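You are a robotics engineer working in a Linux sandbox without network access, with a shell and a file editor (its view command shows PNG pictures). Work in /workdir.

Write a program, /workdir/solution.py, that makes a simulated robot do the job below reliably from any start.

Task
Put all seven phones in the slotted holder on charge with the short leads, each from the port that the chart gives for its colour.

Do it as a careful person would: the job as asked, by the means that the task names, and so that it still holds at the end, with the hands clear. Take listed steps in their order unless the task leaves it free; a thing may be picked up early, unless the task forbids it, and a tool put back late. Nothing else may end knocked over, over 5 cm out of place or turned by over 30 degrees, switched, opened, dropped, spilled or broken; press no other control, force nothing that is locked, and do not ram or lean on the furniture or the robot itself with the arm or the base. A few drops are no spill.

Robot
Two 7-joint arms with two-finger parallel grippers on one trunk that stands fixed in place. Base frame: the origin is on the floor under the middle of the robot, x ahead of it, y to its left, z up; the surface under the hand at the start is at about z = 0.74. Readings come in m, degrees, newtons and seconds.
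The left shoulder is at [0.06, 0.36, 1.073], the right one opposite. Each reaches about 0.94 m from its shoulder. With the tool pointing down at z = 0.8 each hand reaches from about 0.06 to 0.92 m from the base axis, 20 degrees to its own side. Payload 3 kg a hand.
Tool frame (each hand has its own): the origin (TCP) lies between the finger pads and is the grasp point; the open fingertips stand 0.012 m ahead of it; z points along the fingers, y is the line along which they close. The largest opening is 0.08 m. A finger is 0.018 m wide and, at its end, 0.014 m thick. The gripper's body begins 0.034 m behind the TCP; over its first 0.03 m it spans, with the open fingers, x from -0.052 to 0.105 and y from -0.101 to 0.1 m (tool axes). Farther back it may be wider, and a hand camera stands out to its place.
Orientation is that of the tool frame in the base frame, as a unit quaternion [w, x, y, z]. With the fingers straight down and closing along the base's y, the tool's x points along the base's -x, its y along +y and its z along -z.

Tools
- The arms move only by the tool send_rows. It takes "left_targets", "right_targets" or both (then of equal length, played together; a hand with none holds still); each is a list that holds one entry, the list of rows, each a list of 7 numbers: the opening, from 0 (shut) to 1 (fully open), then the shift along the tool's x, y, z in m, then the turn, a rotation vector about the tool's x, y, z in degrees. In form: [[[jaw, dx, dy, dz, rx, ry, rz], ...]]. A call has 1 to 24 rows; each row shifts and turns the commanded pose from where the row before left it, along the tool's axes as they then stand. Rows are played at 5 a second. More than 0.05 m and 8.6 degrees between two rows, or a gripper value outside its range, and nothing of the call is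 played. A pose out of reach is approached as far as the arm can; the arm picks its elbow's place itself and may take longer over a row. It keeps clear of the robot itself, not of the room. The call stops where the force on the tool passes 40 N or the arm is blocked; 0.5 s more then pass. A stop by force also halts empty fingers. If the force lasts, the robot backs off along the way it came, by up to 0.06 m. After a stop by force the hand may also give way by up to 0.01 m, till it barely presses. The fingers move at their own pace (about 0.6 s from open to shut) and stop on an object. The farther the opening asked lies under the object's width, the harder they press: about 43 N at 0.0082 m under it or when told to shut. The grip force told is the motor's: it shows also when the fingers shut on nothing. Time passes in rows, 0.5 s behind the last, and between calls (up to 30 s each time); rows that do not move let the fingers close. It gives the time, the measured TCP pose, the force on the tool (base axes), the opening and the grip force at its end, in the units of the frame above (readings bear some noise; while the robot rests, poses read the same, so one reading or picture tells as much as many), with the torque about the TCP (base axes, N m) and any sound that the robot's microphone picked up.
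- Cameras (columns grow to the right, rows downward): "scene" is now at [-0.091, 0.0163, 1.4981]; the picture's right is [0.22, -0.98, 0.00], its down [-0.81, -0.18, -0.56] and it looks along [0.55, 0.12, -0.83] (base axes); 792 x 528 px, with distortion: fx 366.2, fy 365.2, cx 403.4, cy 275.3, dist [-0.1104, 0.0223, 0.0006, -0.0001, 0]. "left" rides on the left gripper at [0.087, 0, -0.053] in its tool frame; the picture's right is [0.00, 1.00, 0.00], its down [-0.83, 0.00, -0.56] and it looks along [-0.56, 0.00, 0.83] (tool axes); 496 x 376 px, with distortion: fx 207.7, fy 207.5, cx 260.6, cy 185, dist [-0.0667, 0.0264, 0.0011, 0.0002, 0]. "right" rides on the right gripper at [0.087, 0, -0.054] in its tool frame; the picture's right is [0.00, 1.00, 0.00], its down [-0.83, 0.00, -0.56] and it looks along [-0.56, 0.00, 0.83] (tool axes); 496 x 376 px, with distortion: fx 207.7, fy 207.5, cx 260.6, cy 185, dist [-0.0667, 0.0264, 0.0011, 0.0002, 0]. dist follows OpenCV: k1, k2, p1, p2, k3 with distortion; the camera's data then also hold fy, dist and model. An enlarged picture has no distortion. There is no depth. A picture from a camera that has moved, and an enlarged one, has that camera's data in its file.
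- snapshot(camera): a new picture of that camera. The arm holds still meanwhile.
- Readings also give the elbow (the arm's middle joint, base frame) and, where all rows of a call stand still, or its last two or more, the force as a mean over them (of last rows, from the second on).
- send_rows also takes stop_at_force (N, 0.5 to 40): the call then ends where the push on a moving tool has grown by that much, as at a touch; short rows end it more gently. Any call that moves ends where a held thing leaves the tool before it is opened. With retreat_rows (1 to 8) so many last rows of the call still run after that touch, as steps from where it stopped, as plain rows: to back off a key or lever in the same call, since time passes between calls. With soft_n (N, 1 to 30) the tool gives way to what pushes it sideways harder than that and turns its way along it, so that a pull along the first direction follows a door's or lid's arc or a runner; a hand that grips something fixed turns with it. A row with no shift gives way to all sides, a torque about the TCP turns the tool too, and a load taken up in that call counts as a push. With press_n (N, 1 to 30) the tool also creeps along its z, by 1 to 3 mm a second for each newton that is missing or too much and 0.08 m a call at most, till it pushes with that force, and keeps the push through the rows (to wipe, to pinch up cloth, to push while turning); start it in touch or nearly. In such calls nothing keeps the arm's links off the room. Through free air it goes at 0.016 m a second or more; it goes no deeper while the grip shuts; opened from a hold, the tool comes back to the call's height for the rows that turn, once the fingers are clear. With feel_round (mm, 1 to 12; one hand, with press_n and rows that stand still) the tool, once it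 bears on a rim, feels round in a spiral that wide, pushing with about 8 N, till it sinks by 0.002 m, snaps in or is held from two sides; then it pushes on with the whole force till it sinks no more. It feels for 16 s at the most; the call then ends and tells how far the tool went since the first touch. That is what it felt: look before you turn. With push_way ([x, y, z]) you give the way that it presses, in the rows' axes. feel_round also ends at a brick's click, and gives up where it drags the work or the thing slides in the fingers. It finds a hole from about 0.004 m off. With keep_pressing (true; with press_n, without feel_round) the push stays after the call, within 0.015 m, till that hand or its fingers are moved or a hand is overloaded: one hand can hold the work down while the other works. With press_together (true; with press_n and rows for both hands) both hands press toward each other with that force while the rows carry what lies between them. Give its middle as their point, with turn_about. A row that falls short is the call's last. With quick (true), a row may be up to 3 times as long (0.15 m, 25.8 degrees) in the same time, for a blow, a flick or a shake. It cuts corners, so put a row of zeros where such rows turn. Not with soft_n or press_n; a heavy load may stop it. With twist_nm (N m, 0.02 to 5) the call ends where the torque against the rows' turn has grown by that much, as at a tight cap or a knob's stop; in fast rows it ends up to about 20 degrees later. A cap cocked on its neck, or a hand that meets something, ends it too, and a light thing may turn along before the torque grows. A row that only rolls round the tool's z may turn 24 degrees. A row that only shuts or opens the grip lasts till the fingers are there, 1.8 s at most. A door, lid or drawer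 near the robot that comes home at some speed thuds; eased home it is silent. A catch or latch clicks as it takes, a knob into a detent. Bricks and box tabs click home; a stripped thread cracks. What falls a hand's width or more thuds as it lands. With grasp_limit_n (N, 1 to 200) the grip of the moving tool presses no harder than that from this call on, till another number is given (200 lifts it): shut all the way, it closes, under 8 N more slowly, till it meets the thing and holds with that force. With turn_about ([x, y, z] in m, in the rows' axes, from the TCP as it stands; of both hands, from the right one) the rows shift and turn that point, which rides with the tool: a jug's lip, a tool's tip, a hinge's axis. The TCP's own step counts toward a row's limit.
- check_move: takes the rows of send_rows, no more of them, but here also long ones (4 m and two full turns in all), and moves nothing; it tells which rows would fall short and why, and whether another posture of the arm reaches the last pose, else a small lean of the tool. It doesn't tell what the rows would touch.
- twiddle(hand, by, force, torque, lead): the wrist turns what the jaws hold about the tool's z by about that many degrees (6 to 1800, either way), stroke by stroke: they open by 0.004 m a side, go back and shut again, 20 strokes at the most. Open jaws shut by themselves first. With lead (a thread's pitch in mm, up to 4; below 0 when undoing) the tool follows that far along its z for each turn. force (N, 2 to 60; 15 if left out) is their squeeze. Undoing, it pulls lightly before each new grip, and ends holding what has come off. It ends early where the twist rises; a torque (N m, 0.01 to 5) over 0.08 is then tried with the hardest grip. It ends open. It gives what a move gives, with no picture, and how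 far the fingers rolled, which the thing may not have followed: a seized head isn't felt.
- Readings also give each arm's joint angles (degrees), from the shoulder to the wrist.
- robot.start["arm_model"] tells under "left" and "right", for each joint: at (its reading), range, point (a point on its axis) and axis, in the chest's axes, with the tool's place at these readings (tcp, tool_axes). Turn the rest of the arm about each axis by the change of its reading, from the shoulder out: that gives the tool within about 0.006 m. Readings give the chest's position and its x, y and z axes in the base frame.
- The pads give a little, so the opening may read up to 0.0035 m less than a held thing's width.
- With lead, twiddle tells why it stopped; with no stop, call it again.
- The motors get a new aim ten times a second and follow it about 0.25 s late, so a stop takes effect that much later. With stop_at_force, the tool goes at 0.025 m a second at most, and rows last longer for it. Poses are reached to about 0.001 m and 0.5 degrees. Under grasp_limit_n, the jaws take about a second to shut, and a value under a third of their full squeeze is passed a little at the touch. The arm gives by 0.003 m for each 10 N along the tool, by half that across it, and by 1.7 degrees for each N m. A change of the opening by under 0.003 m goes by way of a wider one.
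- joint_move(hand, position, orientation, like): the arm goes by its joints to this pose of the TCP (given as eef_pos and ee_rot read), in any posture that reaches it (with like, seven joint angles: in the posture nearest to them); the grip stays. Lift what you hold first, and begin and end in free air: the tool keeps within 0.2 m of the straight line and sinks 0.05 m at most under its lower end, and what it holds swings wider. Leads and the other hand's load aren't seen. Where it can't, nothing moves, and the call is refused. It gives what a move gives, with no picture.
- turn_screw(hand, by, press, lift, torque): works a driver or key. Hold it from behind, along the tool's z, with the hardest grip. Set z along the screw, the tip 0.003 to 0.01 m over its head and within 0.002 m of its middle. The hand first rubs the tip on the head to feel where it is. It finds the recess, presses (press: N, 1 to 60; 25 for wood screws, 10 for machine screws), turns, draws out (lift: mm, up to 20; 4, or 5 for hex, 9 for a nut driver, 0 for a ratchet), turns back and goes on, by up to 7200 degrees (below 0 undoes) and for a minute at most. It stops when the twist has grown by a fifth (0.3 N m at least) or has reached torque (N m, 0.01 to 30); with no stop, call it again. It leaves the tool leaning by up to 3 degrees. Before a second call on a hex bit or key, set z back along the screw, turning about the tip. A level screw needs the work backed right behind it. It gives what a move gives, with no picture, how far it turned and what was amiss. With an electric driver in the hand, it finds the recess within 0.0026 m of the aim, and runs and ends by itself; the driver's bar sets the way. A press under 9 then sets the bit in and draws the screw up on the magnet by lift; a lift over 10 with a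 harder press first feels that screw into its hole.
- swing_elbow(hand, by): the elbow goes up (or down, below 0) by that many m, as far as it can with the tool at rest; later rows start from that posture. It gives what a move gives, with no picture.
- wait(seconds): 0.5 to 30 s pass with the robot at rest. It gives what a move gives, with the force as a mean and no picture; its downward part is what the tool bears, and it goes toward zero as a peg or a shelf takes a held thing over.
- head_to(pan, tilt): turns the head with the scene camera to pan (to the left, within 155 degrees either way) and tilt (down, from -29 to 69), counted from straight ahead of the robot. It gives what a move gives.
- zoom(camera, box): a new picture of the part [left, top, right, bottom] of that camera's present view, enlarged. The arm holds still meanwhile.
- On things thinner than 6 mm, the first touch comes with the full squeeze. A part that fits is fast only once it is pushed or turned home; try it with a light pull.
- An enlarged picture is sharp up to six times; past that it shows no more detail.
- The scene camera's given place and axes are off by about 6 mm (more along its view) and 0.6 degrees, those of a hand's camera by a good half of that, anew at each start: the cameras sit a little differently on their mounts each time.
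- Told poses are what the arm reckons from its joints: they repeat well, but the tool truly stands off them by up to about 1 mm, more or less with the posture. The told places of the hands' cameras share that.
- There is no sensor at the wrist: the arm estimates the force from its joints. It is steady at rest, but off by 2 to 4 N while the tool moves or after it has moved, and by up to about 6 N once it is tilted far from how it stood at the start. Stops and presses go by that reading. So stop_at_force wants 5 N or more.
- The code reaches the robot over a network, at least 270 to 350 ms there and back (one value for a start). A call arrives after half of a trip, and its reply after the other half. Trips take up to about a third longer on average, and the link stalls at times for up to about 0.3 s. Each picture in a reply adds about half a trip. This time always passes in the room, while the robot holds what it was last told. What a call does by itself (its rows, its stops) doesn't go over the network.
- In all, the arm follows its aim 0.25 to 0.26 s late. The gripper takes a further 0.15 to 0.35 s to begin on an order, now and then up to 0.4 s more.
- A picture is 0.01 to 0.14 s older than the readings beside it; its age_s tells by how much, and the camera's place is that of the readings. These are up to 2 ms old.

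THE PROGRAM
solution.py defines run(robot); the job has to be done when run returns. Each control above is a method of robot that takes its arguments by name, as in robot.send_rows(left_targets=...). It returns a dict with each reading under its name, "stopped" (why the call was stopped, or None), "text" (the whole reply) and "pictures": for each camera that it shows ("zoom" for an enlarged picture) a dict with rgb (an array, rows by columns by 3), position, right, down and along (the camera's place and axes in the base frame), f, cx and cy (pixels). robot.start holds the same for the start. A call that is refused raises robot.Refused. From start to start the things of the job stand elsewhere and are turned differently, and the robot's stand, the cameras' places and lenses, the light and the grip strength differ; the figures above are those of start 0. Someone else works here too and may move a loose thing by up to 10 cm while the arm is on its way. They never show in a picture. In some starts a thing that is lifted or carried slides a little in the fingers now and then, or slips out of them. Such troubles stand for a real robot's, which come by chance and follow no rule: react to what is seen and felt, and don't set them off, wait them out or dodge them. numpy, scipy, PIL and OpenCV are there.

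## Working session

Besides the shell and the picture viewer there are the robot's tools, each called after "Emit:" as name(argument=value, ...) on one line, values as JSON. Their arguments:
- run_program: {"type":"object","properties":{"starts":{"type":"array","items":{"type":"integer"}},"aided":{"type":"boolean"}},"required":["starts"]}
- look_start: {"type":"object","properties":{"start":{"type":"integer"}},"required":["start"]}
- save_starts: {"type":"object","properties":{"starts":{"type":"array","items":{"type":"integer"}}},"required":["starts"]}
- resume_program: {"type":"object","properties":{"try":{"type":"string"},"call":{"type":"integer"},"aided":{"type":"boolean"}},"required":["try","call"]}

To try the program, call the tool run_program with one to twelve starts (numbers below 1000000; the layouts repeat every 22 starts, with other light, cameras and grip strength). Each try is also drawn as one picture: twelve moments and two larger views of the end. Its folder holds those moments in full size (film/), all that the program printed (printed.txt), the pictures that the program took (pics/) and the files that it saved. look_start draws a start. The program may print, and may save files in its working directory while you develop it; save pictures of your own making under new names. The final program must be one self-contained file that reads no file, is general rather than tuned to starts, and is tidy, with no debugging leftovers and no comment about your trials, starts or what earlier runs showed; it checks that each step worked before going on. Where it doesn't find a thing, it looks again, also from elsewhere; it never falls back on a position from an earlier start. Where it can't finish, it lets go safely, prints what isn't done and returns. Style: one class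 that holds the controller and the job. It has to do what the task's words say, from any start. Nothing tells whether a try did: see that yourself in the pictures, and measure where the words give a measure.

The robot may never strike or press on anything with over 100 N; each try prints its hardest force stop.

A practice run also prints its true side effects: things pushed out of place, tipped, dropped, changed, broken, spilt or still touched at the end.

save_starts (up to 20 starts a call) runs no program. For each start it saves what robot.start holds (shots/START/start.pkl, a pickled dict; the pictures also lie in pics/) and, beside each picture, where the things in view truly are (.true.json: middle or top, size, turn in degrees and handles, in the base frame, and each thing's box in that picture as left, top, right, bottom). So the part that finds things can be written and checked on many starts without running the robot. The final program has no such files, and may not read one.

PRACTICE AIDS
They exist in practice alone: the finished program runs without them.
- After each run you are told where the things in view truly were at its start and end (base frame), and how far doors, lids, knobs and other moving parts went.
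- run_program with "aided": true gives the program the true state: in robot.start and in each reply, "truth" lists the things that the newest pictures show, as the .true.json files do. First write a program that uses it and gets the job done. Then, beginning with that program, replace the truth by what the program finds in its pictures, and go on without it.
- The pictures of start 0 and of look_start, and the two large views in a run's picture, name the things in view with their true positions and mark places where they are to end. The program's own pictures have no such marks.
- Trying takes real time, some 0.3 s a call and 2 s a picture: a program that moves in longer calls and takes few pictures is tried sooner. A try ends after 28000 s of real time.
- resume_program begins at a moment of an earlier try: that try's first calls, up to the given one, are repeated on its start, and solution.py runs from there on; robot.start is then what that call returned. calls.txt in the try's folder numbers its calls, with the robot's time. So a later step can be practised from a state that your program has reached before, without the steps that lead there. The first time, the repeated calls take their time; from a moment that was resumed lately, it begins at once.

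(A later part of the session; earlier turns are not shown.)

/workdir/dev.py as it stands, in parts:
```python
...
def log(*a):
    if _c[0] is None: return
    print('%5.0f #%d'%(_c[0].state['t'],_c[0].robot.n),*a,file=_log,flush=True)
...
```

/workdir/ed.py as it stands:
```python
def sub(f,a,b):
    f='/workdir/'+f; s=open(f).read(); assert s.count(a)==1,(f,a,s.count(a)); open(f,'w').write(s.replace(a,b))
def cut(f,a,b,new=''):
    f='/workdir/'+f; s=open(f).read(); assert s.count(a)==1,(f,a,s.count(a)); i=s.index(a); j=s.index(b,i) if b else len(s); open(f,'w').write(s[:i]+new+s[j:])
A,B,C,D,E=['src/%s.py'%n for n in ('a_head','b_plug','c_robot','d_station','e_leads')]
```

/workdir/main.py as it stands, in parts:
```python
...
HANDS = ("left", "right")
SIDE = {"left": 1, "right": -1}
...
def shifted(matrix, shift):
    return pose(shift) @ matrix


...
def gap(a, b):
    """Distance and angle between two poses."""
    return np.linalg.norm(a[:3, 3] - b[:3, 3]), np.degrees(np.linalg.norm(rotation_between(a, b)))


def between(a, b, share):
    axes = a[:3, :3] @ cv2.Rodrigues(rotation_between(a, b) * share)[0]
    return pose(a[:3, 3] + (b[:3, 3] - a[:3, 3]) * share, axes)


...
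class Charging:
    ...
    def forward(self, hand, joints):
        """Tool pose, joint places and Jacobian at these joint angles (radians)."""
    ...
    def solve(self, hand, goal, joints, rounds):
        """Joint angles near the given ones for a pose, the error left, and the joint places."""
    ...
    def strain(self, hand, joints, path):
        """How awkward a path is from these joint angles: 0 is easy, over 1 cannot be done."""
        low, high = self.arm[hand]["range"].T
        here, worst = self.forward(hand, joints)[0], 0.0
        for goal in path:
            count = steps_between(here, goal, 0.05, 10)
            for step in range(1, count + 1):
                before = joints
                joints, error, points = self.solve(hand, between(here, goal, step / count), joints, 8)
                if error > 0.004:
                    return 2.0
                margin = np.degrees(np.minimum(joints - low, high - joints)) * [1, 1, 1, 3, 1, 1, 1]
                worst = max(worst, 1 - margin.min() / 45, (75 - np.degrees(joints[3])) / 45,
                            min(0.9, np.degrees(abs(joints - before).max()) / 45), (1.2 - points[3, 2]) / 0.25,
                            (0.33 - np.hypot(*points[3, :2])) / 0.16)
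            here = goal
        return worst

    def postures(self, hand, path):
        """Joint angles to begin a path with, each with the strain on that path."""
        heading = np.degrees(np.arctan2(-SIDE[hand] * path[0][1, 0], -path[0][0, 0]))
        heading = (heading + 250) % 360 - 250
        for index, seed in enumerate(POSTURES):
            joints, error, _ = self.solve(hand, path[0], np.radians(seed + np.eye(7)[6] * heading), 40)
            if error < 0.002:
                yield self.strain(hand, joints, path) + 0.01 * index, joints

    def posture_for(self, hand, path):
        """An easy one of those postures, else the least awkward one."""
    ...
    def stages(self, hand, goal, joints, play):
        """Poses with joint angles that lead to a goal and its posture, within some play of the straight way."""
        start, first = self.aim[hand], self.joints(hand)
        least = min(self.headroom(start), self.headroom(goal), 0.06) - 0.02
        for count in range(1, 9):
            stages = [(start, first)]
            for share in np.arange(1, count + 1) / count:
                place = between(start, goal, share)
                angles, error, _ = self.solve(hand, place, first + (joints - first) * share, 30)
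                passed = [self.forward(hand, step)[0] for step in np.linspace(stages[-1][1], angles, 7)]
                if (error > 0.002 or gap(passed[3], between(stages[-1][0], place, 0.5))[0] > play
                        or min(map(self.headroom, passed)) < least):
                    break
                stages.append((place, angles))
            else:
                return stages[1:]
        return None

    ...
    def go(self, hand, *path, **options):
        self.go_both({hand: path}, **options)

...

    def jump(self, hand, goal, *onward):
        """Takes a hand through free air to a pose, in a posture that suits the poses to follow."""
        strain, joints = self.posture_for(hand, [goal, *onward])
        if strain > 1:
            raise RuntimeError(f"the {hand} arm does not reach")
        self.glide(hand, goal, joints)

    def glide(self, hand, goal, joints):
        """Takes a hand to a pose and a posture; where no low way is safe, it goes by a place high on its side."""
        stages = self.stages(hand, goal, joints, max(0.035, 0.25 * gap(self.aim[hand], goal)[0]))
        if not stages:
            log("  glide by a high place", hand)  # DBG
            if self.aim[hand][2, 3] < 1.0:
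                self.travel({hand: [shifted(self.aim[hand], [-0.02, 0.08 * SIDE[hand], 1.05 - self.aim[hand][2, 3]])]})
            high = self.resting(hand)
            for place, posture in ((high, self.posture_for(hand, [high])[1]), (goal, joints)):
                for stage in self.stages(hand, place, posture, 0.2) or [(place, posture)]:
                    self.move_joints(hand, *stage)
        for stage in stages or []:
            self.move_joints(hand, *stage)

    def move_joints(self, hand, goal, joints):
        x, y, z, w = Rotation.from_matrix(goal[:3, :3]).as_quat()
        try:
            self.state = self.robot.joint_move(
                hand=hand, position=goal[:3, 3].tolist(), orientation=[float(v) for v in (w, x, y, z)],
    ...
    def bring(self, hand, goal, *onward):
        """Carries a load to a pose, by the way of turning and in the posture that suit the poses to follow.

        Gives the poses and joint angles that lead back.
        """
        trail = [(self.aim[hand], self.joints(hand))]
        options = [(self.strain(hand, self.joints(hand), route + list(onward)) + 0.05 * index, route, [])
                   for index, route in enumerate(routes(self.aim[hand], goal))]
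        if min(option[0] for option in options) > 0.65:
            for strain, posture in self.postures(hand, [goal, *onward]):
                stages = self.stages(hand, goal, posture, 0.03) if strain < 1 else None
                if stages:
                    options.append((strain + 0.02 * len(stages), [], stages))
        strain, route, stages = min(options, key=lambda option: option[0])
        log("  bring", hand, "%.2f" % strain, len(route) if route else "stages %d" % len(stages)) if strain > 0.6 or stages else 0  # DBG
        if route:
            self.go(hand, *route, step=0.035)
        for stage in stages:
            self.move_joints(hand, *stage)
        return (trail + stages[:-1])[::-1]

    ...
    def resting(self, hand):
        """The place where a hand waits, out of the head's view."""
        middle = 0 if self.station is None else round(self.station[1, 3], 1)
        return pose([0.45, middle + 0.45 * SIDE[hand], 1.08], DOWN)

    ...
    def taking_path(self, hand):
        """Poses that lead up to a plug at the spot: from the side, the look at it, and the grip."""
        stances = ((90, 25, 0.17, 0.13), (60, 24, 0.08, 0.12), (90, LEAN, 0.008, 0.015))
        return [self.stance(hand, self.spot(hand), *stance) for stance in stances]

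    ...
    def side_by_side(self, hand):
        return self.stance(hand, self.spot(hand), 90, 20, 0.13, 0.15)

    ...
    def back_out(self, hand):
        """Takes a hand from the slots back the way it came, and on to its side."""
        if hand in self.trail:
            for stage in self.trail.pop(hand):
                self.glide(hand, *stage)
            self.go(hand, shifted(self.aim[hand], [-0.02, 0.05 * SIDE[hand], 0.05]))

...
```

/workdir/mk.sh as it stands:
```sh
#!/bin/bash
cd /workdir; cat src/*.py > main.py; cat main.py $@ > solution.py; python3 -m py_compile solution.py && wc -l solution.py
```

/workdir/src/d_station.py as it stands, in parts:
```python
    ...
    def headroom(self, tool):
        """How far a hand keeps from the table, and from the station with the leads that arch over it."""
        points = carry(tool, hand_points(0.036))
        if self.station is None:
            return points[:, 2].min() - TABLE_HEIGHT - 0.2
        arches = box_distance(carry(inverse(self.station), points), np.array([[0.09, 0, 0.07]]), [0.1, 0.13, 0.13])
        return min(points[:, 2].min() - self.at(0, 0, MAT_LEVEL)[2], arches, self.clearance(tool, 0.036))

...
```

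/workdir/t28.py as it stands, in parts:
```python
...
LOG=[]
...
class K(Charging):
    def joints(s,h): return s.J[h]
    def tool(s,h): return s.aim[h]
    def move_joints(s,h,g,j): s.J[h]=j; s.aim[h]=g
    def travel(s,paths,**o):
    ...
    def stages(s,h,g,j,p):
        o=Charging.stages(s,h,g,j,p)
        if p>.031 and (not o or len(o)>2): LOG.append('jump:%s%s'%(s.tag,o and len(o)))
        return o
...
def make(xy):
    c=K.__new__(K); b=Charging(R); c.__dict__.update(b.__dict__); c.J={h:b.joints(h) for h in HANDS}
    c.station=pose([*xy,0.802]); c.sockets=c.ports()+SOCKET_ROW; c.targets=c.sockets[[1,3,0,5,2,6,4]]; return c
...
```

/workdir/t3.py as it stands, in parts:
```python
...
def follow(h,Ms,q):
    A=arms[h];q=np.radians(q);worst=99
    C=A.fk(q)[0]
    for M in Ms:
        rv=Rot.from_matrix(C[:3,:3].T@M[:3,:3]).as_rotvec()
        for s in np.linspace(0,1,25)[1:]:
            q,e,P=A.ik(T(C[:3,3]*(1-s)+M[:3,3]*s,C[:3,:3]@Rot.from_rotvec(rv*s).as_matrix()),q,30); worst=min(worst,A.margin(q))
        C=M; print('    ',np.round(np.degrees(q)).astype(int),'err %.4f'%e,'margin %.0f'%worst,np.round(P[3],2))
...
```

```bash
cd /workdir && cat > t41.py <<'EOF'
exec(open('t28.py').read().split('for xy in')[0])
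for xy in ((0.568,0.115),(0.568,-0.085),(0.618,0.0)):
  c=make(xy)
  for h in HANDS:
    path=c.taking_path(h)+[c.side_by_side(h)]
    print(xy,h)
    for s,j in c.postures(h,path):
        Q=[j]
        for a,g in zip(path,path[1:]):
            q=Q[-1]
            for k in range(10): q=c.solve(h,between(a,g,(k+1)/10),q,8)[0]
            Q.append(q)
        print('   %.2f'%s,*[np.degrees(q).round().astype(int) for q in Q[:3]],[round(float(np.hypot(*c.forward(h,q)[1][3,:2])),2) for q in Q])
EOF
python3 t41.py; grep -n "send_\|joint" runs/016_start0/moves.txt | sed -n 22,50p | cut -c1-170
```

```text
(0.568, 0.115) left
   0.78 [  16  -11    6  155   46   34 -106] [ 25  -7  23 158  55   9 -66] [  24   21   15  136  101   30 -149] [0.35, 0.33, 0.35, 0.35]
   0.90 [  38  -11  -15  156   41   32 -102] [ 45  -7   2 158  49   7 -61] [  46   20   -8  137  103   37 -147] [0.38, 0.34, 0.31, 0.37]
   0.70 [  -4  -12   27  155   51   37 -110] [  4  -9  45 157  62  12 -70] [   3   25   35  136   98   23 -151] [0.33, 0.31, 0.39, 0.32]
   0.93 [ 60 -14 -39 157  32  28 -96] [ 65  -7 -19 160  41   5 -55] [  70   24  -32  138  106   45 -144] [0.41, 0.35, 0.26, 0.41]
   0.84 [-83  84  92 152 -75  62 -24] [-65  74  92 154 -95  56  33] [ -55   91   66  136 -101   30  -11] [0.69, 0.66, 0.65, 0.66]
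   0.56 [-84  73  92 152 -69  54 -27] [-66  59  91 154 -88  42  33] [-49  79  62 136 -96  18  -8] [0.67, 0.62, 0.64, 0.64]
   0.68 [ 97 -77 -88 152 -71  57 -26] [114 -65 -88 154 -91  47  33] [ 129  -83 -116  136  -98   22   -9] [0.68, 0.64, 0.64, 0.65]
(0.568, 0.115) right
   0.90 [  20   -6   12  151   49   30 -100] [ 27   0  25 152  38   5 -45] [  17   29   29  128  101   20 -147] [0.34, 0.32, 0.36, 0.33]
   0.91 [ 42  -6 -10 151  45  29 -97] [ 49   0   3 152  38   5 -45] [  40   25    6  129  104   29 -144] [0.35, 0.32, 0.31, 0.35]
   0.78 [  -1   -7   33  150   52   32 -102] [  5   0  47 152  38   5 -45] [ -20   56   67  135   48  -12 -117] [0.33, 0.32, 0.52, 0.3]
   0.93 [ 65  -7 -33 152  41  27 -94] [ 72   0 -20 152  38   6 -45] [  60   26  -16  129  107   37 -141] [0.37, 0.32, 0.26, 0.36]
   0.92 [-70  85  92 147 -80  63 -14] [-50  77  91 146 -98  61  40] [ -43   95   69  129 -105   32   -3] [0.67, 0.63, 0.62, 0.65]
   0.64 [-70  74  91 148 -73  53 -17] [-50  62  89 146 -91  47  41] [ -37   82   64  128 -101   20    2] [0.66, 0.6, 0.61, 0.62]
   0.79 [110 -79 -89 147 -77  57 -15] [130 -69 -90 146 -94  54  41] [ 140  -88 -114  128 -103   25    0] [0.67, 0.62, 0.62, 0.64]
(0.568, -0.085) left
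   0.90 [  19   -7   11  151   48   31 -100] [ 26  -1  25 153  41   6 -48] [  19   27   26  129  101   22 -147] [0.34, 0.32, 0.36, 0.34]
   0.91 [ 41  -7 -11 152  45  29 -98] [ 48  -1   3 153  40   6 -47] [  41   24    4  130  105   30 -144] [0.36, 0.32, 0.31, 0.35]
   0.92 [  -1   -8   32  151   52   33 -103] [  4  -1  48 152  42   6 -49] [  -6   39   53  128   96    7 -152] [0.33, 0.31, 0.44, 0.32]
   0.93 [ 64  -8 -34 152  40  27 -95] [ 71  -1 -20 153  38   5 -47] [  61   25  -18  130  107   38 -141] [0.38, 0.32, 0.26, 0.36]
   0.91 [-71  85  92 148 -79  63 -16] [-52  77  91 147 -97  60  39] [ -45   94   68  130 -105   31   -4] [0.68, 0.64, 0.62, 0.65]
   0.63 [-72  74  91 148 -73  53 -18] [-52  61  89 147 -91  46  40] [ -39   81   64  129 -100   19    1] [0.66, 0.61, 0.61, 0.63]
   0.78 [108 -79 -89 148 -76  57 -17] [128 -69 -90 147 -94  53  40] [ 138  -87 -114  129 -103   25   -1] [0.67, 0.62, 0.62, 0.64]
(0.568, -0.085) right
   0.81 [  17  -10    7  155   47   34 -105] [ 25  -6  24 157  54   9 -64] [  23   22   16  135  101   29 -148] [0.35, 0.32, 0.35, 0.35]
   0.91 [  38  -11  -15  155   42   31 -102] [ 46  -6   2 158  48   7 -59] [  45   21   -6  136  104   36 -146] [0.37, 0.34, 0.31, 0.37]
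   0.72 [  -4  -11   28  154   52   37 -109] [  4  -8  45 156  60  11 -68] [   3   26   36  135   98   22 -151] [0.33, 0.31, 0.39, 0.32]
   0.93 [ 60 -13 -38 156  33  28 -96] [ 66  -6 -19 159  41   5 -54] [  68   24  -30  137  107   44 -144] [0.41, 0.35, 0.26, 0.4]
   0.85 [-81  84  92 151 -75  62 -23] [-63  75  92 153 -95  57  34] [ -53   91   66  135 -101   30  -10] [0.68, 0.65, 0.65, 0.66]
   0.57 [-82  74  92 152 -69  53 -26] [-64  60  91 153 -89  43  35] [-47  79  63 135 -97  18  -6] [0.67, 0.62, 0.64, 0.64]
   0.69 [ 98 -77 -88 152 -72  57 -25] [116 -65 -89 153 -91  48  35] [ 130  -84 -116  135  -99   23   -8] [0.68, 0.64, 0.64, 0.65]
(0.618, 0.0) left
   0.75 [  14   -1   10  145   44   34 -103] [ 23   2  20 148  41   9 -56] [  11   30   28  126   89   23 -141] [0.35, 0.33, 0.39, 0.35]
   0.79 [  36   -1  -12  145   44   34 -102] [ 46   2  -2 148  43   9 -58] [  34   27    4  126   96   33 -140] [0.36, 0.32, 0.33, 0.35]
   0.66 [  -9   -2   33  145   45   34 -103] [  1   2  42 149  39   8 -54] [ -19   47   60  130   60    1 -127] [0.35, 0.33, 0.5, 0.34]
   0.82 [  59   -2  -35  145   43   33 -102] [ 69   2 -25 148  46  10 -59] [  55   28  -18  127  100   41 -139] [0.36, 0.32, 0.28, 0.35]
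   0.96 [-71  85  91 141 -76  63 -23] [-56  76  90 143 -94  58  31] [-48  96  70 126 -96  34 -15] [0.68, 0.64, 0.63, 0.65]
   0.71 [-72  74  90 142 -69  54 -26] [-55  61  87 143 -87  44  31] [-43  85  66 126 -89  23 -15] [0.66, 0.61, 0.63, 0.64]
   0.83 [108 -79 -90 141 -72  58 -24] [124 -68 -92 143 -91  50  31] [ 135  -90 -112  126  -92   28  -15] [0.67, 0.63, 0.63, 0.64]
(0.618, 0.0) right
   0.75 [  14   -1   10  145   44   34 -103] [ 23   2  20 149  42   9 -56] [  11   30   28  126   90   23 -141] [0.35, 0.33, 0.39, 0.35]
   0.79 [  36   -2  -12  145   44   34 -102] [ 46   2  -2 148  43   9 -58] [  34   27    3  126   96   33 -140] [0.36, 0.32, 0.33, 0.35]
   0.66 [  -9   -2   33  145   45   34 -103] [  1   2  42 149  39   8 -54] [ -19   47   60  129   61    2 -128] [0.35, 0.33, 0.5, 0.34]
   0.82 [  59   -2  -36  145   43   33 -102] [ 69   2 -25 148  46  10 -59] [  55   28  -18  127  100   41 -139] [0.36, 0.32, 0.28, 0.35]
   0.96 [-72  85  91 141 -76  63 -23] [-56  76  90 143 -94  58  31] [-48  96  70 126 -96  34 -15] [0.68, 0.64, 0.63, 0.65]
   0.71 [-72  74  90 142 -69  54 -26] [-55  61  87 143 -87  44  31] [-43  85  66 126 -89  23 -15] [0.66, 0.61, 0.63, 0.64]
   0.83 [108 -79 -90 142 -72  58 -24] [124 -68 -92 143 -91  50  31] [ 135  -90 -112  126  -92   28  -15] [0.67, 0.63, 0.63, 0.64]
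22:36 72.5 send_ l n3 p[0.347, 0.208, 0.79] q[-72, 61, 74, 159, -93, 57, -3] F[-0.2, -0.7, -0.6] w0.0496  
23:38 74.8 send_ l n4 p[0.347, 0.209, 0.764] q[-68, 62, 69, 157, -98, 56, -1] F[0.3, -1.3, -0.1] w0.0226  
24:39 76.3 send_ l n3 p[0.347, 0.209, 0.754] q[-67, 63, 67, 157, -100, 56, -1] F[0.4, -0.8, -1.5] w0.0226  
25:40 77.7 send_ l n1 p[0.347, 0.209, 0.754] q[-67, 63, 67, 157, -100, 56, -1] F[0.0, -1.2, -1.4] w0.0148  
26:41 81.1 send_ l n4 p[0.348, 0.209, 0.875] q[-97, 26, 113, 166, -46, 33, -28] F[-0.4, -3.4, 1.8] w0.0146  
27:42 84.5 send_ l n12 p[0.491, 0.05, 1.153] q[-54, 36, 106, 110, -34, 83, -118] F[1.6, -0.2, 0.3] w0.0146  
28:43 88.2 joint r n0 p[0.433, -0.12, 0.936] q[21, -7, 9, 152, 48, 31, -100] F[-0.6, 0.0, -1.5] w0.0049  
29:44 89.8 send_ r n4 p[0.393, -0.019, 0.926] q[28, -1, 23, 153, 43, 6, -50] F[0.1, 0.2, -1.1] w0.0359  
30:48 94.1 send_ r n6 p[0.447, 0.01, 0.916] q[20, 10, 18, 135, 58, 35, -115] F[0.0, -0.5, 0.1] w0.0359  
31:50 96.3 send_ l n2 p[0.497, 0.05, 1.171] q[-53, 34, 106, 107, -33, 84, -115] F[1.1, -0.3, -1.8] w0.0146  
33:52 102.3 send_ r n6 p[0.392, -0.02, 0.926] q[28, -2, 23, 153, 42, 6, -49] F[0.4, -0.7, -1.0] w0.0359  
34:56 106.6 send_ r n6 p[0.448, -0.012, 0.936] q[21, 6, 15, 137, 56, 38, -115] F[-0.3, 0.8, -0.9] w0.0359  
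35:58 109.0 send_ r n3 p[0.434, 0.004, 0.851] q[20, 18, 20, 136, 96, 30, -144] F[0.7, 0.3, -1.6] w0.0359  
36:59 110.6 send_ r n4 p[0.433, 0.038, 0.842] q[23, 22, 21, 132, 98, 26, -144] F[-0.1, -0.8, -1.5] w0.0359  
37:60 112.1 send_ r n1 p[0.433, 0.039, 0.842] q[23, 22, 21, 132, 98, 26, -144] F[0.0, -0.5, -0.5] w0.0059  
38:63 117.6 send_ l n17 p[0.434, 0.0, 0.842] q[-32, 50, 58, 146, -23, -9, -56] F[-1.2, -1.5, 1.3] w0.0146 r n17 p[0.432, -0.058, 1.13] q[16, -15, 21, 125, 5, 69, -56] F[0
39:64 119.1 send_ l n1 p[0.434, 0.0, 0.842] q[-33, 50, 58, 146, -23, -8, -57] F[-1.4, -2.3, 0.9] w0.0357  
40:65 121.0 send_ l n5 p[0.433, 0.16, 0.936] q[-86, 37, 99, 156, -28, 26, -52] F[0.2, -1.9, 0.7] w0.0357  
41:66 122.6 send_ l n4 p[0.394, 0.059, 0.927] q[-78, 12, 113, 160, -16, 3, -10] F[0.9, -0.3, 1.1] w0.0357  
42:70 127.0 send_ l n6 p[0.458, 0.041, 0.916] q[-52, 46, 78, 141, -23, 25, -64] F[-1.8, 0.3, 0.8] w0.0357  
44:73 134.0 send_ l n6 p[0.393, 0.059, 0.926] q[-79, 12, 114, 160, -13, 3, -13] F[-0.7, 0.0, 1.0] w0.0357  
45:77 138.4 send_ l n6 p[0.459, 0.04, 0.917] q[-52, 45, 78, 141, -22, 25, -65] F[-1.7, -0.1, 2.1] w0.0357  
46:79 141.4 send_ r n6 p[0.442, -0.05, 1.13] q[19, -12, 18, 123, 4, 69, -82] F[1.4, 0.0, 0.2] w0.0059  
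48:81 147.6 send_ l n6 p[0.393, 0.059, 0.926] q[-79, 12, 115, 160, -11, 3, -14] F[-1.7, -0.4, 0.6] w0.0357  
49:85 151.8 send_ l n6 p[0.455, 0.042, 0.916] q[-52, 44, 78, 142, -21, 24, -66] F[-2.7, 2.1, 0.6] w0.0357  
51:88 158.9 send_ l n6 p[0.394, 0.058, 0.926] q[-80, 12, 116, 160, -10, 3, -15] F[-0.1, -0.4, 1.5] w0.0357  
52:92 163.2 send_ l n6 p[0.453, 0.043, 0.916] q[-52, 44, 79, 142, -19, 24, -67] F[-0.8, -1.1, 1.2] w0.0357  
54:95 170.3 send_ l n6 p[0.394, 0.059, 0.927] q[-80, 12, 117, 160, -9, 3, -16] F[0.2, -0.7, 2.3] w0.0357  
55:99 174.6 send_ l n6 p[0.453, 0.043, 0.916] q[-52, 43, 79, 143, -18, 24, -68] F[-1.0, 1.3, 1.7] w0.0357  
```

```bash
cd /workdir && python3 - <<'EOF'
from ed import *
cut(C,'    def jump(self, hand, goal, *onward):','    def move_joints','''    def jump(self, hand, goal, *onward):
        """Takes a hand through free air to a pose, in a posture that suits the poses to follow."""
        options = [option for option in self.postures(hand, [goal, *onward]) if option[0] < 1]
        for lifted in (False, True):
            if lifted and options:
                self.rise(hand)
            options.sort(key=lambda option: max(option[0], 0.3) + 0.15 * abs(option[1] - self.joints(hand))[:5].max())
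            if any(self.glide(hand, goal, joints) for _, joints in options):
                return
        raise RuntimeError(f"the {hand} arm finds no way")

    def glide(self, hand, goal, joints):
        """Takes a hand to a pose and a posture by its joints; tells whether there was a safe way."""
        stages = self.stages(hand, goal, joints, max(0.035, 0.25 * gap(self.aim[hand], goal)[0]))
        for stage in stages:
            self.move_joints(hand, *stage)
        return bool(stages)

    def rise(self, hand):
        """Takes a hand straight up and then to its resting place, in the plain posture."""
        log("  rise", hand)  # DBG
        self.travel({hand: [shifted(self.aim[hand], [0, 0.08 * SIDE[hand], max(0, 1.08 - self.aim[hand][2, 3])])]})
        self.move_joints(hand, self.resting(hand), self.posture_for(hand, [self.resting(hand)])[1])

''')
sub(C,'''                return stages[1:]
        return None''','''                return stages[1:]
        return []''')
sub(C,'if strain < 1 else None','if strain < 1 else []')
sub(C,'min(0.9, np.degrees(abs(joints - before).max()) / 45)','min(0.8, np.degrees(abs(joints - before).max()) / 50)')
sub(E,'''                self.glide(hand, *stage)
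''','''                if not self.glide(hand, *stage):
                    self.go(hand, stage[0])
''')
s=open('t28.py').read().replace("if p>.031 and (not o or len(o)>2): LOG.append('jump:%s%s'%(s.tag,o and len(o)))","if p>.031 and (not o or len(o)>2): LOG.append('j:%s%s'%(s.tag,len(o)))")
open('t28.py','w').write(s)
EOF
./mk.sh dev.py && time python3 t28.py
```

```text
1464 solution.py
(0.568, 0.115)
   7 r slim 2.29/1.89 bright 0.71 S3 bleft 0.88 S3 inw:l0.77
   6 l wide 2.01/1.61 j:pick0 j:pick0 bright 0.69 S3 bleft 0.08 S4 bleft 0.90 S5 inw:l0.75
   5 l wide 2.20/1.80 bright 0.66 S1 bleft 0.86 S4 inw:l0.72
   4 l wide 1.88/1.48 bright 0.71 S3 bleft 0.82 S4
   3 l wide 2.05/1.65 bleft 0.77 S4
   2 l wide 1.80/1.40 bright 0.64 S2 bleft 1.12 1 inw:l1.12 bleft 0.72 S4 inw:l1.08
   1 l wide 1.80/1.40 bright 0.62 1 bleft 0.02 S1 bleft 0.69 S5
(0.568, 0.065)
   7 r slim 2.30/1.90 take:r0.80 bright 0.74 S5 bleft 0.89 S3 inw:l0.77
   6 l wide 2.04/1.64 j:pick5 take:r0.73 bright 0.66 S3 bleft 0.86 S2 inw:l0.77
   5 l wide 2.27/1.87 take:r0.73 bright 0.65 S1 bleft 0.85 S2 inw:l0.76
   4 l wide 1.97/1.57 take:r0.73 bright 0.69 S3 bleft 0.83 S2 inw:l0.73
   3 l wide 2.16/1.76 take:r0.73 bright 0.63 1 bleft 0.79 S2 inw:l0.70
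   2 l wide 1.82/1.42 take:r0.73 bright 0.71 S3 bleft 0.75 S2
   1 l wide 1.80/1.40 take:r0.73 bright 0.67 S2 bleft 0.70 S2
(0.568, -0.085)
   7 l wide 2.17/1.77 take:l0.80 bright 0.62 S3 bleft 0.82 S3 inw:l0.71
   6 l wide 1.98/1.58 take:l0.80 bright 0.51 S3 bleft 0.87 S4 inw:l0.74
   5 l wide 2.27/1.87 take:l0.80 bright 0.67 S3 bleft 0.87 S3 inw:l0.76
   4 l wide 2.04/1.64 take:l0.80 bright 0.56 S3 bleft 0.90 S4 inw:l0.77
   3 l wide 2.30/1.90 take:l0.80 bright 0.70 S3 bleft 0.89 S3 inw:l0.77
   2 l wide 2.04/1.64 take:l0.80 bright 0.71 S7 bleft 0.90 S4 inw:l0.77
   1 l wide 2.02/1.62 take:l0.80 bright 0.69 S3 bleft 0.87 S3 inw:l0.76
(0.618, -0.035)
   7 l wide 2.10/1.70 bright 0.58 S4 bleft 0.78 S3
   6 l wide 1.82/1.42 bright 0.54 S4 bleft 0.77 S3
   5 l wide 2.09/1.69 bright 0.61 S3 bleft 0.78 S3
   4 l wide 1.84/1.44 bright 0.56 S4 bleft 0.80 S4
   3 l wide 2.07/1.67 bright 0.63 1 bleft 0.77 S3
   2 l wide 1.80/1.40 bright 0.61 S4 bleft 0.78 S4
   1 l wide 1.80/1.40 bright 0.59 S2 bleft 0.75 S4
(0.718, 0.065)
   7 l wide 2.05/1.65
   6 l wide 1.80/1.40
   5 l wide 2.05/1.65 bleft 0.70 S3
   4 l wide 1.80/1.40 bleft 0.68 3
   3 l wide 2.05/1.65 bright 0.82 1 ins:r0.82 bright 0.70 1 ins:r0.72 bleft 0.68 S3
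   2 l wide 1.80/1.40 bleft 0.66 S3
   1 l wide 1.80/1.40 bleft 0.63 S3
(0.718, -0.085)
   7 l wide 2.05/1.65 bright 0.43 S3
   6 l wide 1.80/1.40 bright 0.40 S3
   5 l wide 2.05/1.65
   4 l wide 1.80/1.40 bright 0.41 S3
   3 l wide 2.05/1.65 bleft 0.61 1
   2 l wide 1.80/1.40 bleft 0.63 3
   1 l wide 1.80/1.40 bleft 0.70 S3
real	0m50.422s
user	0m50.508s
sys	0m0.056s
```

```bash
cd /workdir && python3 - <<'EOF'
from ed import *
sub(C,'yield self.strain(hand, joints, path) + 0.01 * index, joints','yield max(self.strain(hand, joints, path), 0.3) + 0.06 * (index > 3) + 0.005 * index, joints')
sub(C,'max(option[0], 0.3) + 0.15 * abs(option[1] - self.joints(hand))[:5].max())','option[0] + 0.03 * abs(option[1] - self.joints(hand)).max())')
sub(C,'''        stages = self.stages(hand, goal, joints, max(0.035, 0.25 * gap(self.aim[hand], goal)[0]))
''','''        play = 0.035 + 0.25 * gap(self.aim[hand], goal)[0] + 0.3 * max(0, self.headroom(goal) - 0.05)
        stages = self.stages(hand, goal, joints, min(play, 0.17))
''')
EOF
./mk.sh dev.py && time python3 t28.py
```

```text
1465 solution.py
(0.568, 0.115)
   7 r slim 2.37/1.97 j:take0 bright 0.71 S2 bleft 0.92 S3 inw:l0.77
   6 l wide 2.09/1.69 j:pick4 j:take0 bright 0.73 S3 bleft 0.88 S2 inw:l0.75
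   5 l wide 2.28/1.88 j:take0 bright 0.66 S1 bleft 0.86 S2 inw:l0.72
   4 l wide 1.96/1.56 j:take0 bright 0.75 S3 bleft 0.86 S4
   3 l wide 2.12/1.72 j:take0 bleft 0.81 S4
   2 l wide 1.80/1.40 j:take0 bright 0.63 S2 bleft 0.76 S4
   1 l wide 1.80/1.40 j:take0 bright 0.62 1 bleft 0.71 S4
(0.568, 0.065)
   7 r slim 2.38/1.98 j:take0 j:take0 take:r0.73 bright 0.74 S3 bleft 0.93 S3 inw:l0.77
   6 l wide 2.12/1.72 j:pick3 j:take0 take:r0.73 bright 0.70 S3 bleft 0.90 S2 inw:l0.77
   5 l wide 2.35/1.95 j:take0 take:r0.73 bright 0.64 S1 bleft 0.91 S3 inw:l0.76
   4 l wide 2.05/1.65 j:take0 take:r0.73 bright 0.73 S3 bleft 0.91 S4 inw:l0.73
   3 l wide 2.24/1.84 j:take0 take:r0.73 bright 0.63 1 bleft 0.87 S4 inw:l0.70
   2 l wide 1.90/1.50 j:take0 take:r0.73 bright 0.71 S1 bleft 0.83 S4
   1 l wide 1.80/1.40 j:take0 take:r0.73 bright 0.66 S2 bleft 0.78 S4
(0.568, -0.085)
   7 l wide 2.25/1.85 j:take0 j:take0 take:l0.80 bright 0.65 S3 bleft 0.85 S1 inw:l0.83
   6 l wide 2.06/1.66 j:take0 j:take0 take:l0.80 bright 0.54 S3 bleft 0.90 1 inw:l0.90 inw:l0.89
   5 l wide 2.35/1.95 j:take0 j:take0 take:l0.80 bright 0.71 S3 bleft 0.93 S4 inw:l0.76
   4 l wide 2.12/1.72 j:take0 j:take0 take:l0.80 bright 0.59 S3 bleft 0.94 S4 inw:l0.77
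   3 l wide 2.38/1.98 j:take0 j:take0 take:l0.80 bright 0.74 S3 bleft 0.95 S4 inw:l0.77
   2 l wide 2.12/1.72 j:take0 j:take0 take:l0.80 bright 0.75 S7 bleft 0.94 S4 inw:l0.77
   1 l wide 2.10/1.70 j:take0 j:take0 take:l0.80 bright 0.73 S3 bleft 0.93 S4 inw:l0.76
(0.618, -0.035)
   7 l wide 2.18/1.78 bright 0.62 S4 bleft 0.81 1 inw:l0.81 inw:l0.81
   6 l wide 1.90/1.50 bright 0.58 S4 bleft 0.81 S3
   5 l wide 2.17/1.77 bright 0.65 S3 bleft 0.82 S3
   4 l wide 1.92/1.52 bright 0.60 S4 bleft 0.84 S4
   3 l wide 2.15/1.75 bright 0.63 1 bleft 0.81 S3
   2 l wide 1.88/1.48 bright 0.65 S4 bleft 0.82 S4
   1 l wide 1.83/1.43 bright 0.58 S2 bleft 0.79 S4
(0.718, 0.065)
   7 l wide 2.05/1.65
   6 l wide 1.80/1.40
   5 l wide 2.05/1.65 bleft 0.74 S3
   4 l wide 1.80/1.40 bleft 0.68 3
   3 l wide 2.05/1.65 bright 0.82 1 ins:r0.82 bright 0.70 1 ins:r0.72 bleft 0.69 S2
   2 l wide 1.80/1.40 bleft 0.69 S3
   1 l wide 1.80/1.40 bleft 0.67 S3
(0.718, -0.085)
   7 l wide 2.05/1.65 bright 0.43 S2
   6 l wide 1.80/1.40 bright 0.45 S3
   5 l wide 2.05/1.65
   4 l wide 1.80/1.40 bright 0.45 S3
   3 l wide 2.05/1.65 bleft 0.61 1
   2 l wide 1.80/1.40 bleft 0.63 3
   1 l wide 1.80/1.40 bleft 0.74 S3
real	0m51.004s
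user	0m51.117s
sys	0m0.052s
```

```bash
cd /workdir && python3 - <<'EOF'
from ed import *
sub(C,'max(self.strain(hand, joints, path), 0.3) + 0.06 * (index > 3) + 0.005 * index, joints','max(self.strain(hand, joints, path), 0.3) + 0.008 * index, joints')
sub(C,'option[0] + 0.03 * abs(option[1] - self.joints(hand)).max())','''option[0] + 0.05 * abs(option[1][1])
                         + 0.03 * abs(option[1] - self.joints(hand)).max())''')
EOF
./mk.sh dev.py
```

```text
1466 solution.py
```

Emit:
run_program(starts=[0,1,2,5], aided=true)

```text
start 0: the program ran to its end; ended at 682 s after 376 calls; force stops 0; side effects: none; picture: runs/017_start0/film.png
truly, at the start (base frame, m): short lead middle [0.355, 0.024, 0.742]; wide plug middle [0.347, 0.21, 0.744], turned 91.0 degrees; slim plug middle [0.363, -0.16, 0.743], turned 94.0 degrees; short lead middle [0.384, 0.09, 0.742]; wide plug middle [0.393, 0.276, 0.744], turned 86.0 degrees; slim plug middle [0.376, -0.093, 0.743], turned 88.0 degrees; short lead middle [0.402, 0.028, 0.742]; wide plug middle [0.407, 0.214, 0.744], turned 87.0 degrees; slim plug middle [0.396, -0.156, 0.743], turned 89.0 degrees; short lead middle [0.433, 0.086, 0.742]; wide plug middle [0.433, 0.272, 0.744], turned 88.0 degrees; slim plug middle [0.433, -0.098, 0.743], turned 93.0 degrees; short lead middle [0.458, 0.042, 0.742]; wide plug middle [0.458, 0.228, 0.744], turned 88.0 degrees; slim plug middle [0.458, -0.142, 0.743], turned 93.0 degrees; short lead middle [0.483, 0.086, 0.742]
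truly, at the end (base frame, m): short lead middle [0.611, 0.036, 0.872]; wide plug middle [0.568, -0.049, 0.812], turned -90.0 degrees; slim plug middle [0.634, 0.027, 0.89], turned 91.0 degrees; short lead middle [0.503, 0.099, 0.747]; wide plug middle [0.434, 0.237, 0.749], turned -170.0 degrees; slim plug middle [0.456, -0.034, 0.748], turned 103.0 degrees; short lead middle [0.65, -0.01, 0.877]; wide plug middle [0.568, -0.011, 0.812], turned -90.0 degrees; slim plug middle [0.634, -0.049, 0.89], turned 90.0 degrees; short lead middle [0.433, 0.086, 0.742]; wide plug middle [0.433, 0.272, 0.744], turned -90.0 degrees; slim plug middle [0.433, -0.098, 0.743], turned 87.0 degrees; short lead middle [0.458, 0.042, 0.742]; wide plug middle [0.458, 0.228, 0.744], turned 89.0 degrees; slim plug middle [0.458, -0.142, 0.743], turned 92.0 degrees; short lead middle [0.483, 0.086, 0.742]
real time 1410

start 1: the program ran to its end; ended at 118 s after 77 calls; force stops 0; side effects: ch lead2 a is still touched; ch lead2 c is still touched; picture: runs/017_start1/film.png
truly, at the start (base frame, m): short lead middle [0.346, 0.062, 0.743]; wide plug middle [0.349, 0.242, 0.744], turned 116.0 degrees; slim plug middle [0.376, -0.117, 0.743], turned -14.0 degrees; short lead middle [0.382, 0.148, 0.743]; wide plug middle [0.371, 0.333, 0.744], turned 99.0 degrees; slim plug middle [0.387, -0.035, 0.743], turned 88.0 degrees; short lead middle [0.366, 0.083, 0.744]; wide plug middle [0.342, 0.256, 0.752], turned 149.0 degrees; slim plug middle [0.336, -0.096, 0.743], turned 50.0 degrees; short lead middle [0.42, 0.138, 0.742]; wide plug middle [0.409, 0.324, 0.744], turned 94.0 degrees; slim plug middle [0.431, -0.045, 0.743], turned 125.0 degrees; short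 lead middle [0.458, 0.092, 0.742]; wide plug middle [0.458, 0.278, 0.744], turned 88.0 degrees; slim plug middle [0.458, -0.092, 0.743], turned 93.0 degrees; short lead middle [0.501, 0.148, 0.742]
truly, at the end (base frame, m): short lead middle [0.386, 0.05, 0.743]; wide plug middle [0.355, 0.23, 0.744], turned 107.0 degrees; slim plug middle [0.376, -0.131, 0.743], turned 110.0 degrees; short lead middle [0.391, 0.131, 0.742]; wide plug middle [0.37, 0.316, 0.744], turned 97.0 degrees; slim plug middle [0.392, -0.052, 0.743], turned 67.0 degrees; short lead middle [0.476, 0.042, 1.018]; wide plug middle [0.431, 0.078, 0.887], turned 3.0 degrees; slim plug middle [0.388, -0.008, 1.1], turned -122.0 degrees; short lead middle [0.42, 0.138, 0.742]; wide plug middle [0.409, 0.324, 0.744], turned 94.0 degrees; slim plug middle [0.431, -0.045, 0.743], turned 125.0 degrees; short lead middle [0.458, 0.092, 0.742]; wide plug middle [0.458, 0.278, 0.744], turned 88.0 degrees; slim plug middle [0.458, -0.092, 0.743], turned 93.0 degrees; short lead middle [0.501, 0.148, 0.742]
Not done: port 7
real time 243

start 2: the program ran to its end; ended at 416 s after 248 calls; force stops 0; side effects: none; picture: runs/017_start2/film.png
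truly, at the start (base frame, m): short lead middle [0.353, -0.129, 0.742]; wide plug middle [0.349, 0.057, 0.744], turned 89.0 degrees; slim plug middle [0.357, -0.312, 0.743], turned 92.0 degrees; short lead middle [0.367, -0.068, 0.742]; wide plug middle [0.359, 0.117, 0.744], turned 91.0 degrees; slim plug middle [0.375, -0.252, 0.743], turned 94.0 degrees; short lead middle [0.408, -0.108, 0.742]; wide plug middle [0.408, 0.078, 0.744], turned 88.0 degrees; slim plug middle [0.408, -0.292, 0.743], turned 93.0 degrees; short lead middle [0.433, -0.064, 0.742]; wide plug middle [0.433, 0.122, 0.744], turned 88.0 degrees; slim plug middle [0.433, -0.248, 0.743], turned 93.0 degrees; short lead middle [0.461, -0.123, 0.742]; wide plug middle [0.459, 0.063, 0.744], turned 89.0 degrees; slim plug middle [0.464, -0.306, 0.743], turned 92.0 degrees; short lead middle [0.48, -0.057, 0.742]
truly, at the end (base frame, m): short lead middle [0.488, -0.139, 0.748]; wide plug middle [0.451, 0.001, 0.75], turned 60.0 degrees; slim plug middle [0.417, -0.263, 0.748], turned -7.0 degrees; short lead middle [0.628, -0.119, 0.891]; wide plug middle [0.568, -0.199, 0.812], turned -89.0 degrees; slim plug middle [0.634, -0.123, 0.891], turned 91.0 degrees; short lead middle [0.409, -0.108, 0.742]; wide plug middle [0.408, 0.078, 0.744], turned 89.0 degrees; slim plug middle [0.408, -0.291, 0.743], turned -138.0 degrees; short lead middle [0.433, -0.064, 0.742]; wide plug middle [0.433, 0.122, 0.744], turned 86.0 degrees; slim plug middle [0.433, -0.248, 0.743], turned 91.0 degrees; short lead middle [0.461, -0.123, 0.742]; wide plug middle [0.459, 0.063, 0.744], turned 85.0 degrees; slim plug middle [0.464, -0.306, 0.743], turned 91.0 degrees; short lead middle [0.48, -0.057, 0.742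]
Not done: port 6
real time 863

start 5: the program ran to its end; ended at 711 s after 389 calls; force stops 0; side effects: none; picture: runs/017_start5/film.png
truly, at the start (base frame, m): short lead middle [0.438, -0.116, 0.742]; wide plug middle [0.436, 0.07, 0.744], turned 89.0 degrees; slim plug middle [0.44, -0.3, 0.743], turned 92.0 degrees; short lead middle [0.483, -0.014, 0.742]; wide plug middle [0.483, 0.172, 0.744], turned 88.0 degrees; slim plug middle [0.483, -0.198, 0.743], turned 93.0 degrees; short lead middle [0.508, -0.058, 0.742]; wide plug middle [0.508, 0.128, 0.744], turned 88.0 degrees; slim plug middle [0.508, -0.242, 0.743], turned 93.0 degrees; short lead middle [0.531, -0.002, 0.742]; wide plug middle [0.529, 0.184, 0.744], turned 89.0 degrees; slim plug middle [0.533, -0.186, 0.743], turned 92.0 degrees; short lead middle [0.562, -0.061, 0.742]; wide plug middle [0.556, 0.125, 0.744], turned 81.0 degrees; slim plug middle [0.568, -0.245, 0.743], turned 92.0 degrees; short lead middle [0.57, -0.005, 0.742]
truly, at the end (base frame, m): short lead middle [0.715, -0.06, 0.87]; wide plug middle [0.668, -0.149, 0.812], turned 90.0 degrees; slim plug middle [0.735, -0.072, 0.89], turned -89.0 degrees; short lead middle [0.628, -0.095, 0.794]; wide plug middle [0.547, -0.117, 0.747], turned 149.0 degrees; slim plug middle [0.614, -0.108, 0.752], turned 30.0 degrees; short lead middle [0.717, -0.089, 0.882]; wide plug middle [0.668, -0.111, 0.812], turned -90.0 degrees; slim plug middle [0.734, -0.149, 0.89], turned 90.0 degrees; short lead middle [0.531, -0.002, 0.742]; wide plug middle [0.529, 0.184, 0.744], turned 89.0 degrees; slim plug middle [0.533, -0.186, 0.743], turned 102.0 degrees; short lead middle [0.562, -0.061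, 0.742]; wide plug middle [0.556, 0.125, 0.744], turned 84.0 degrees; slim plug middle [0.568, -0.245, 0.743], turned 103.0 degrees; short lead middle [0.568, -0.005, 0.742]
real time 1815
```

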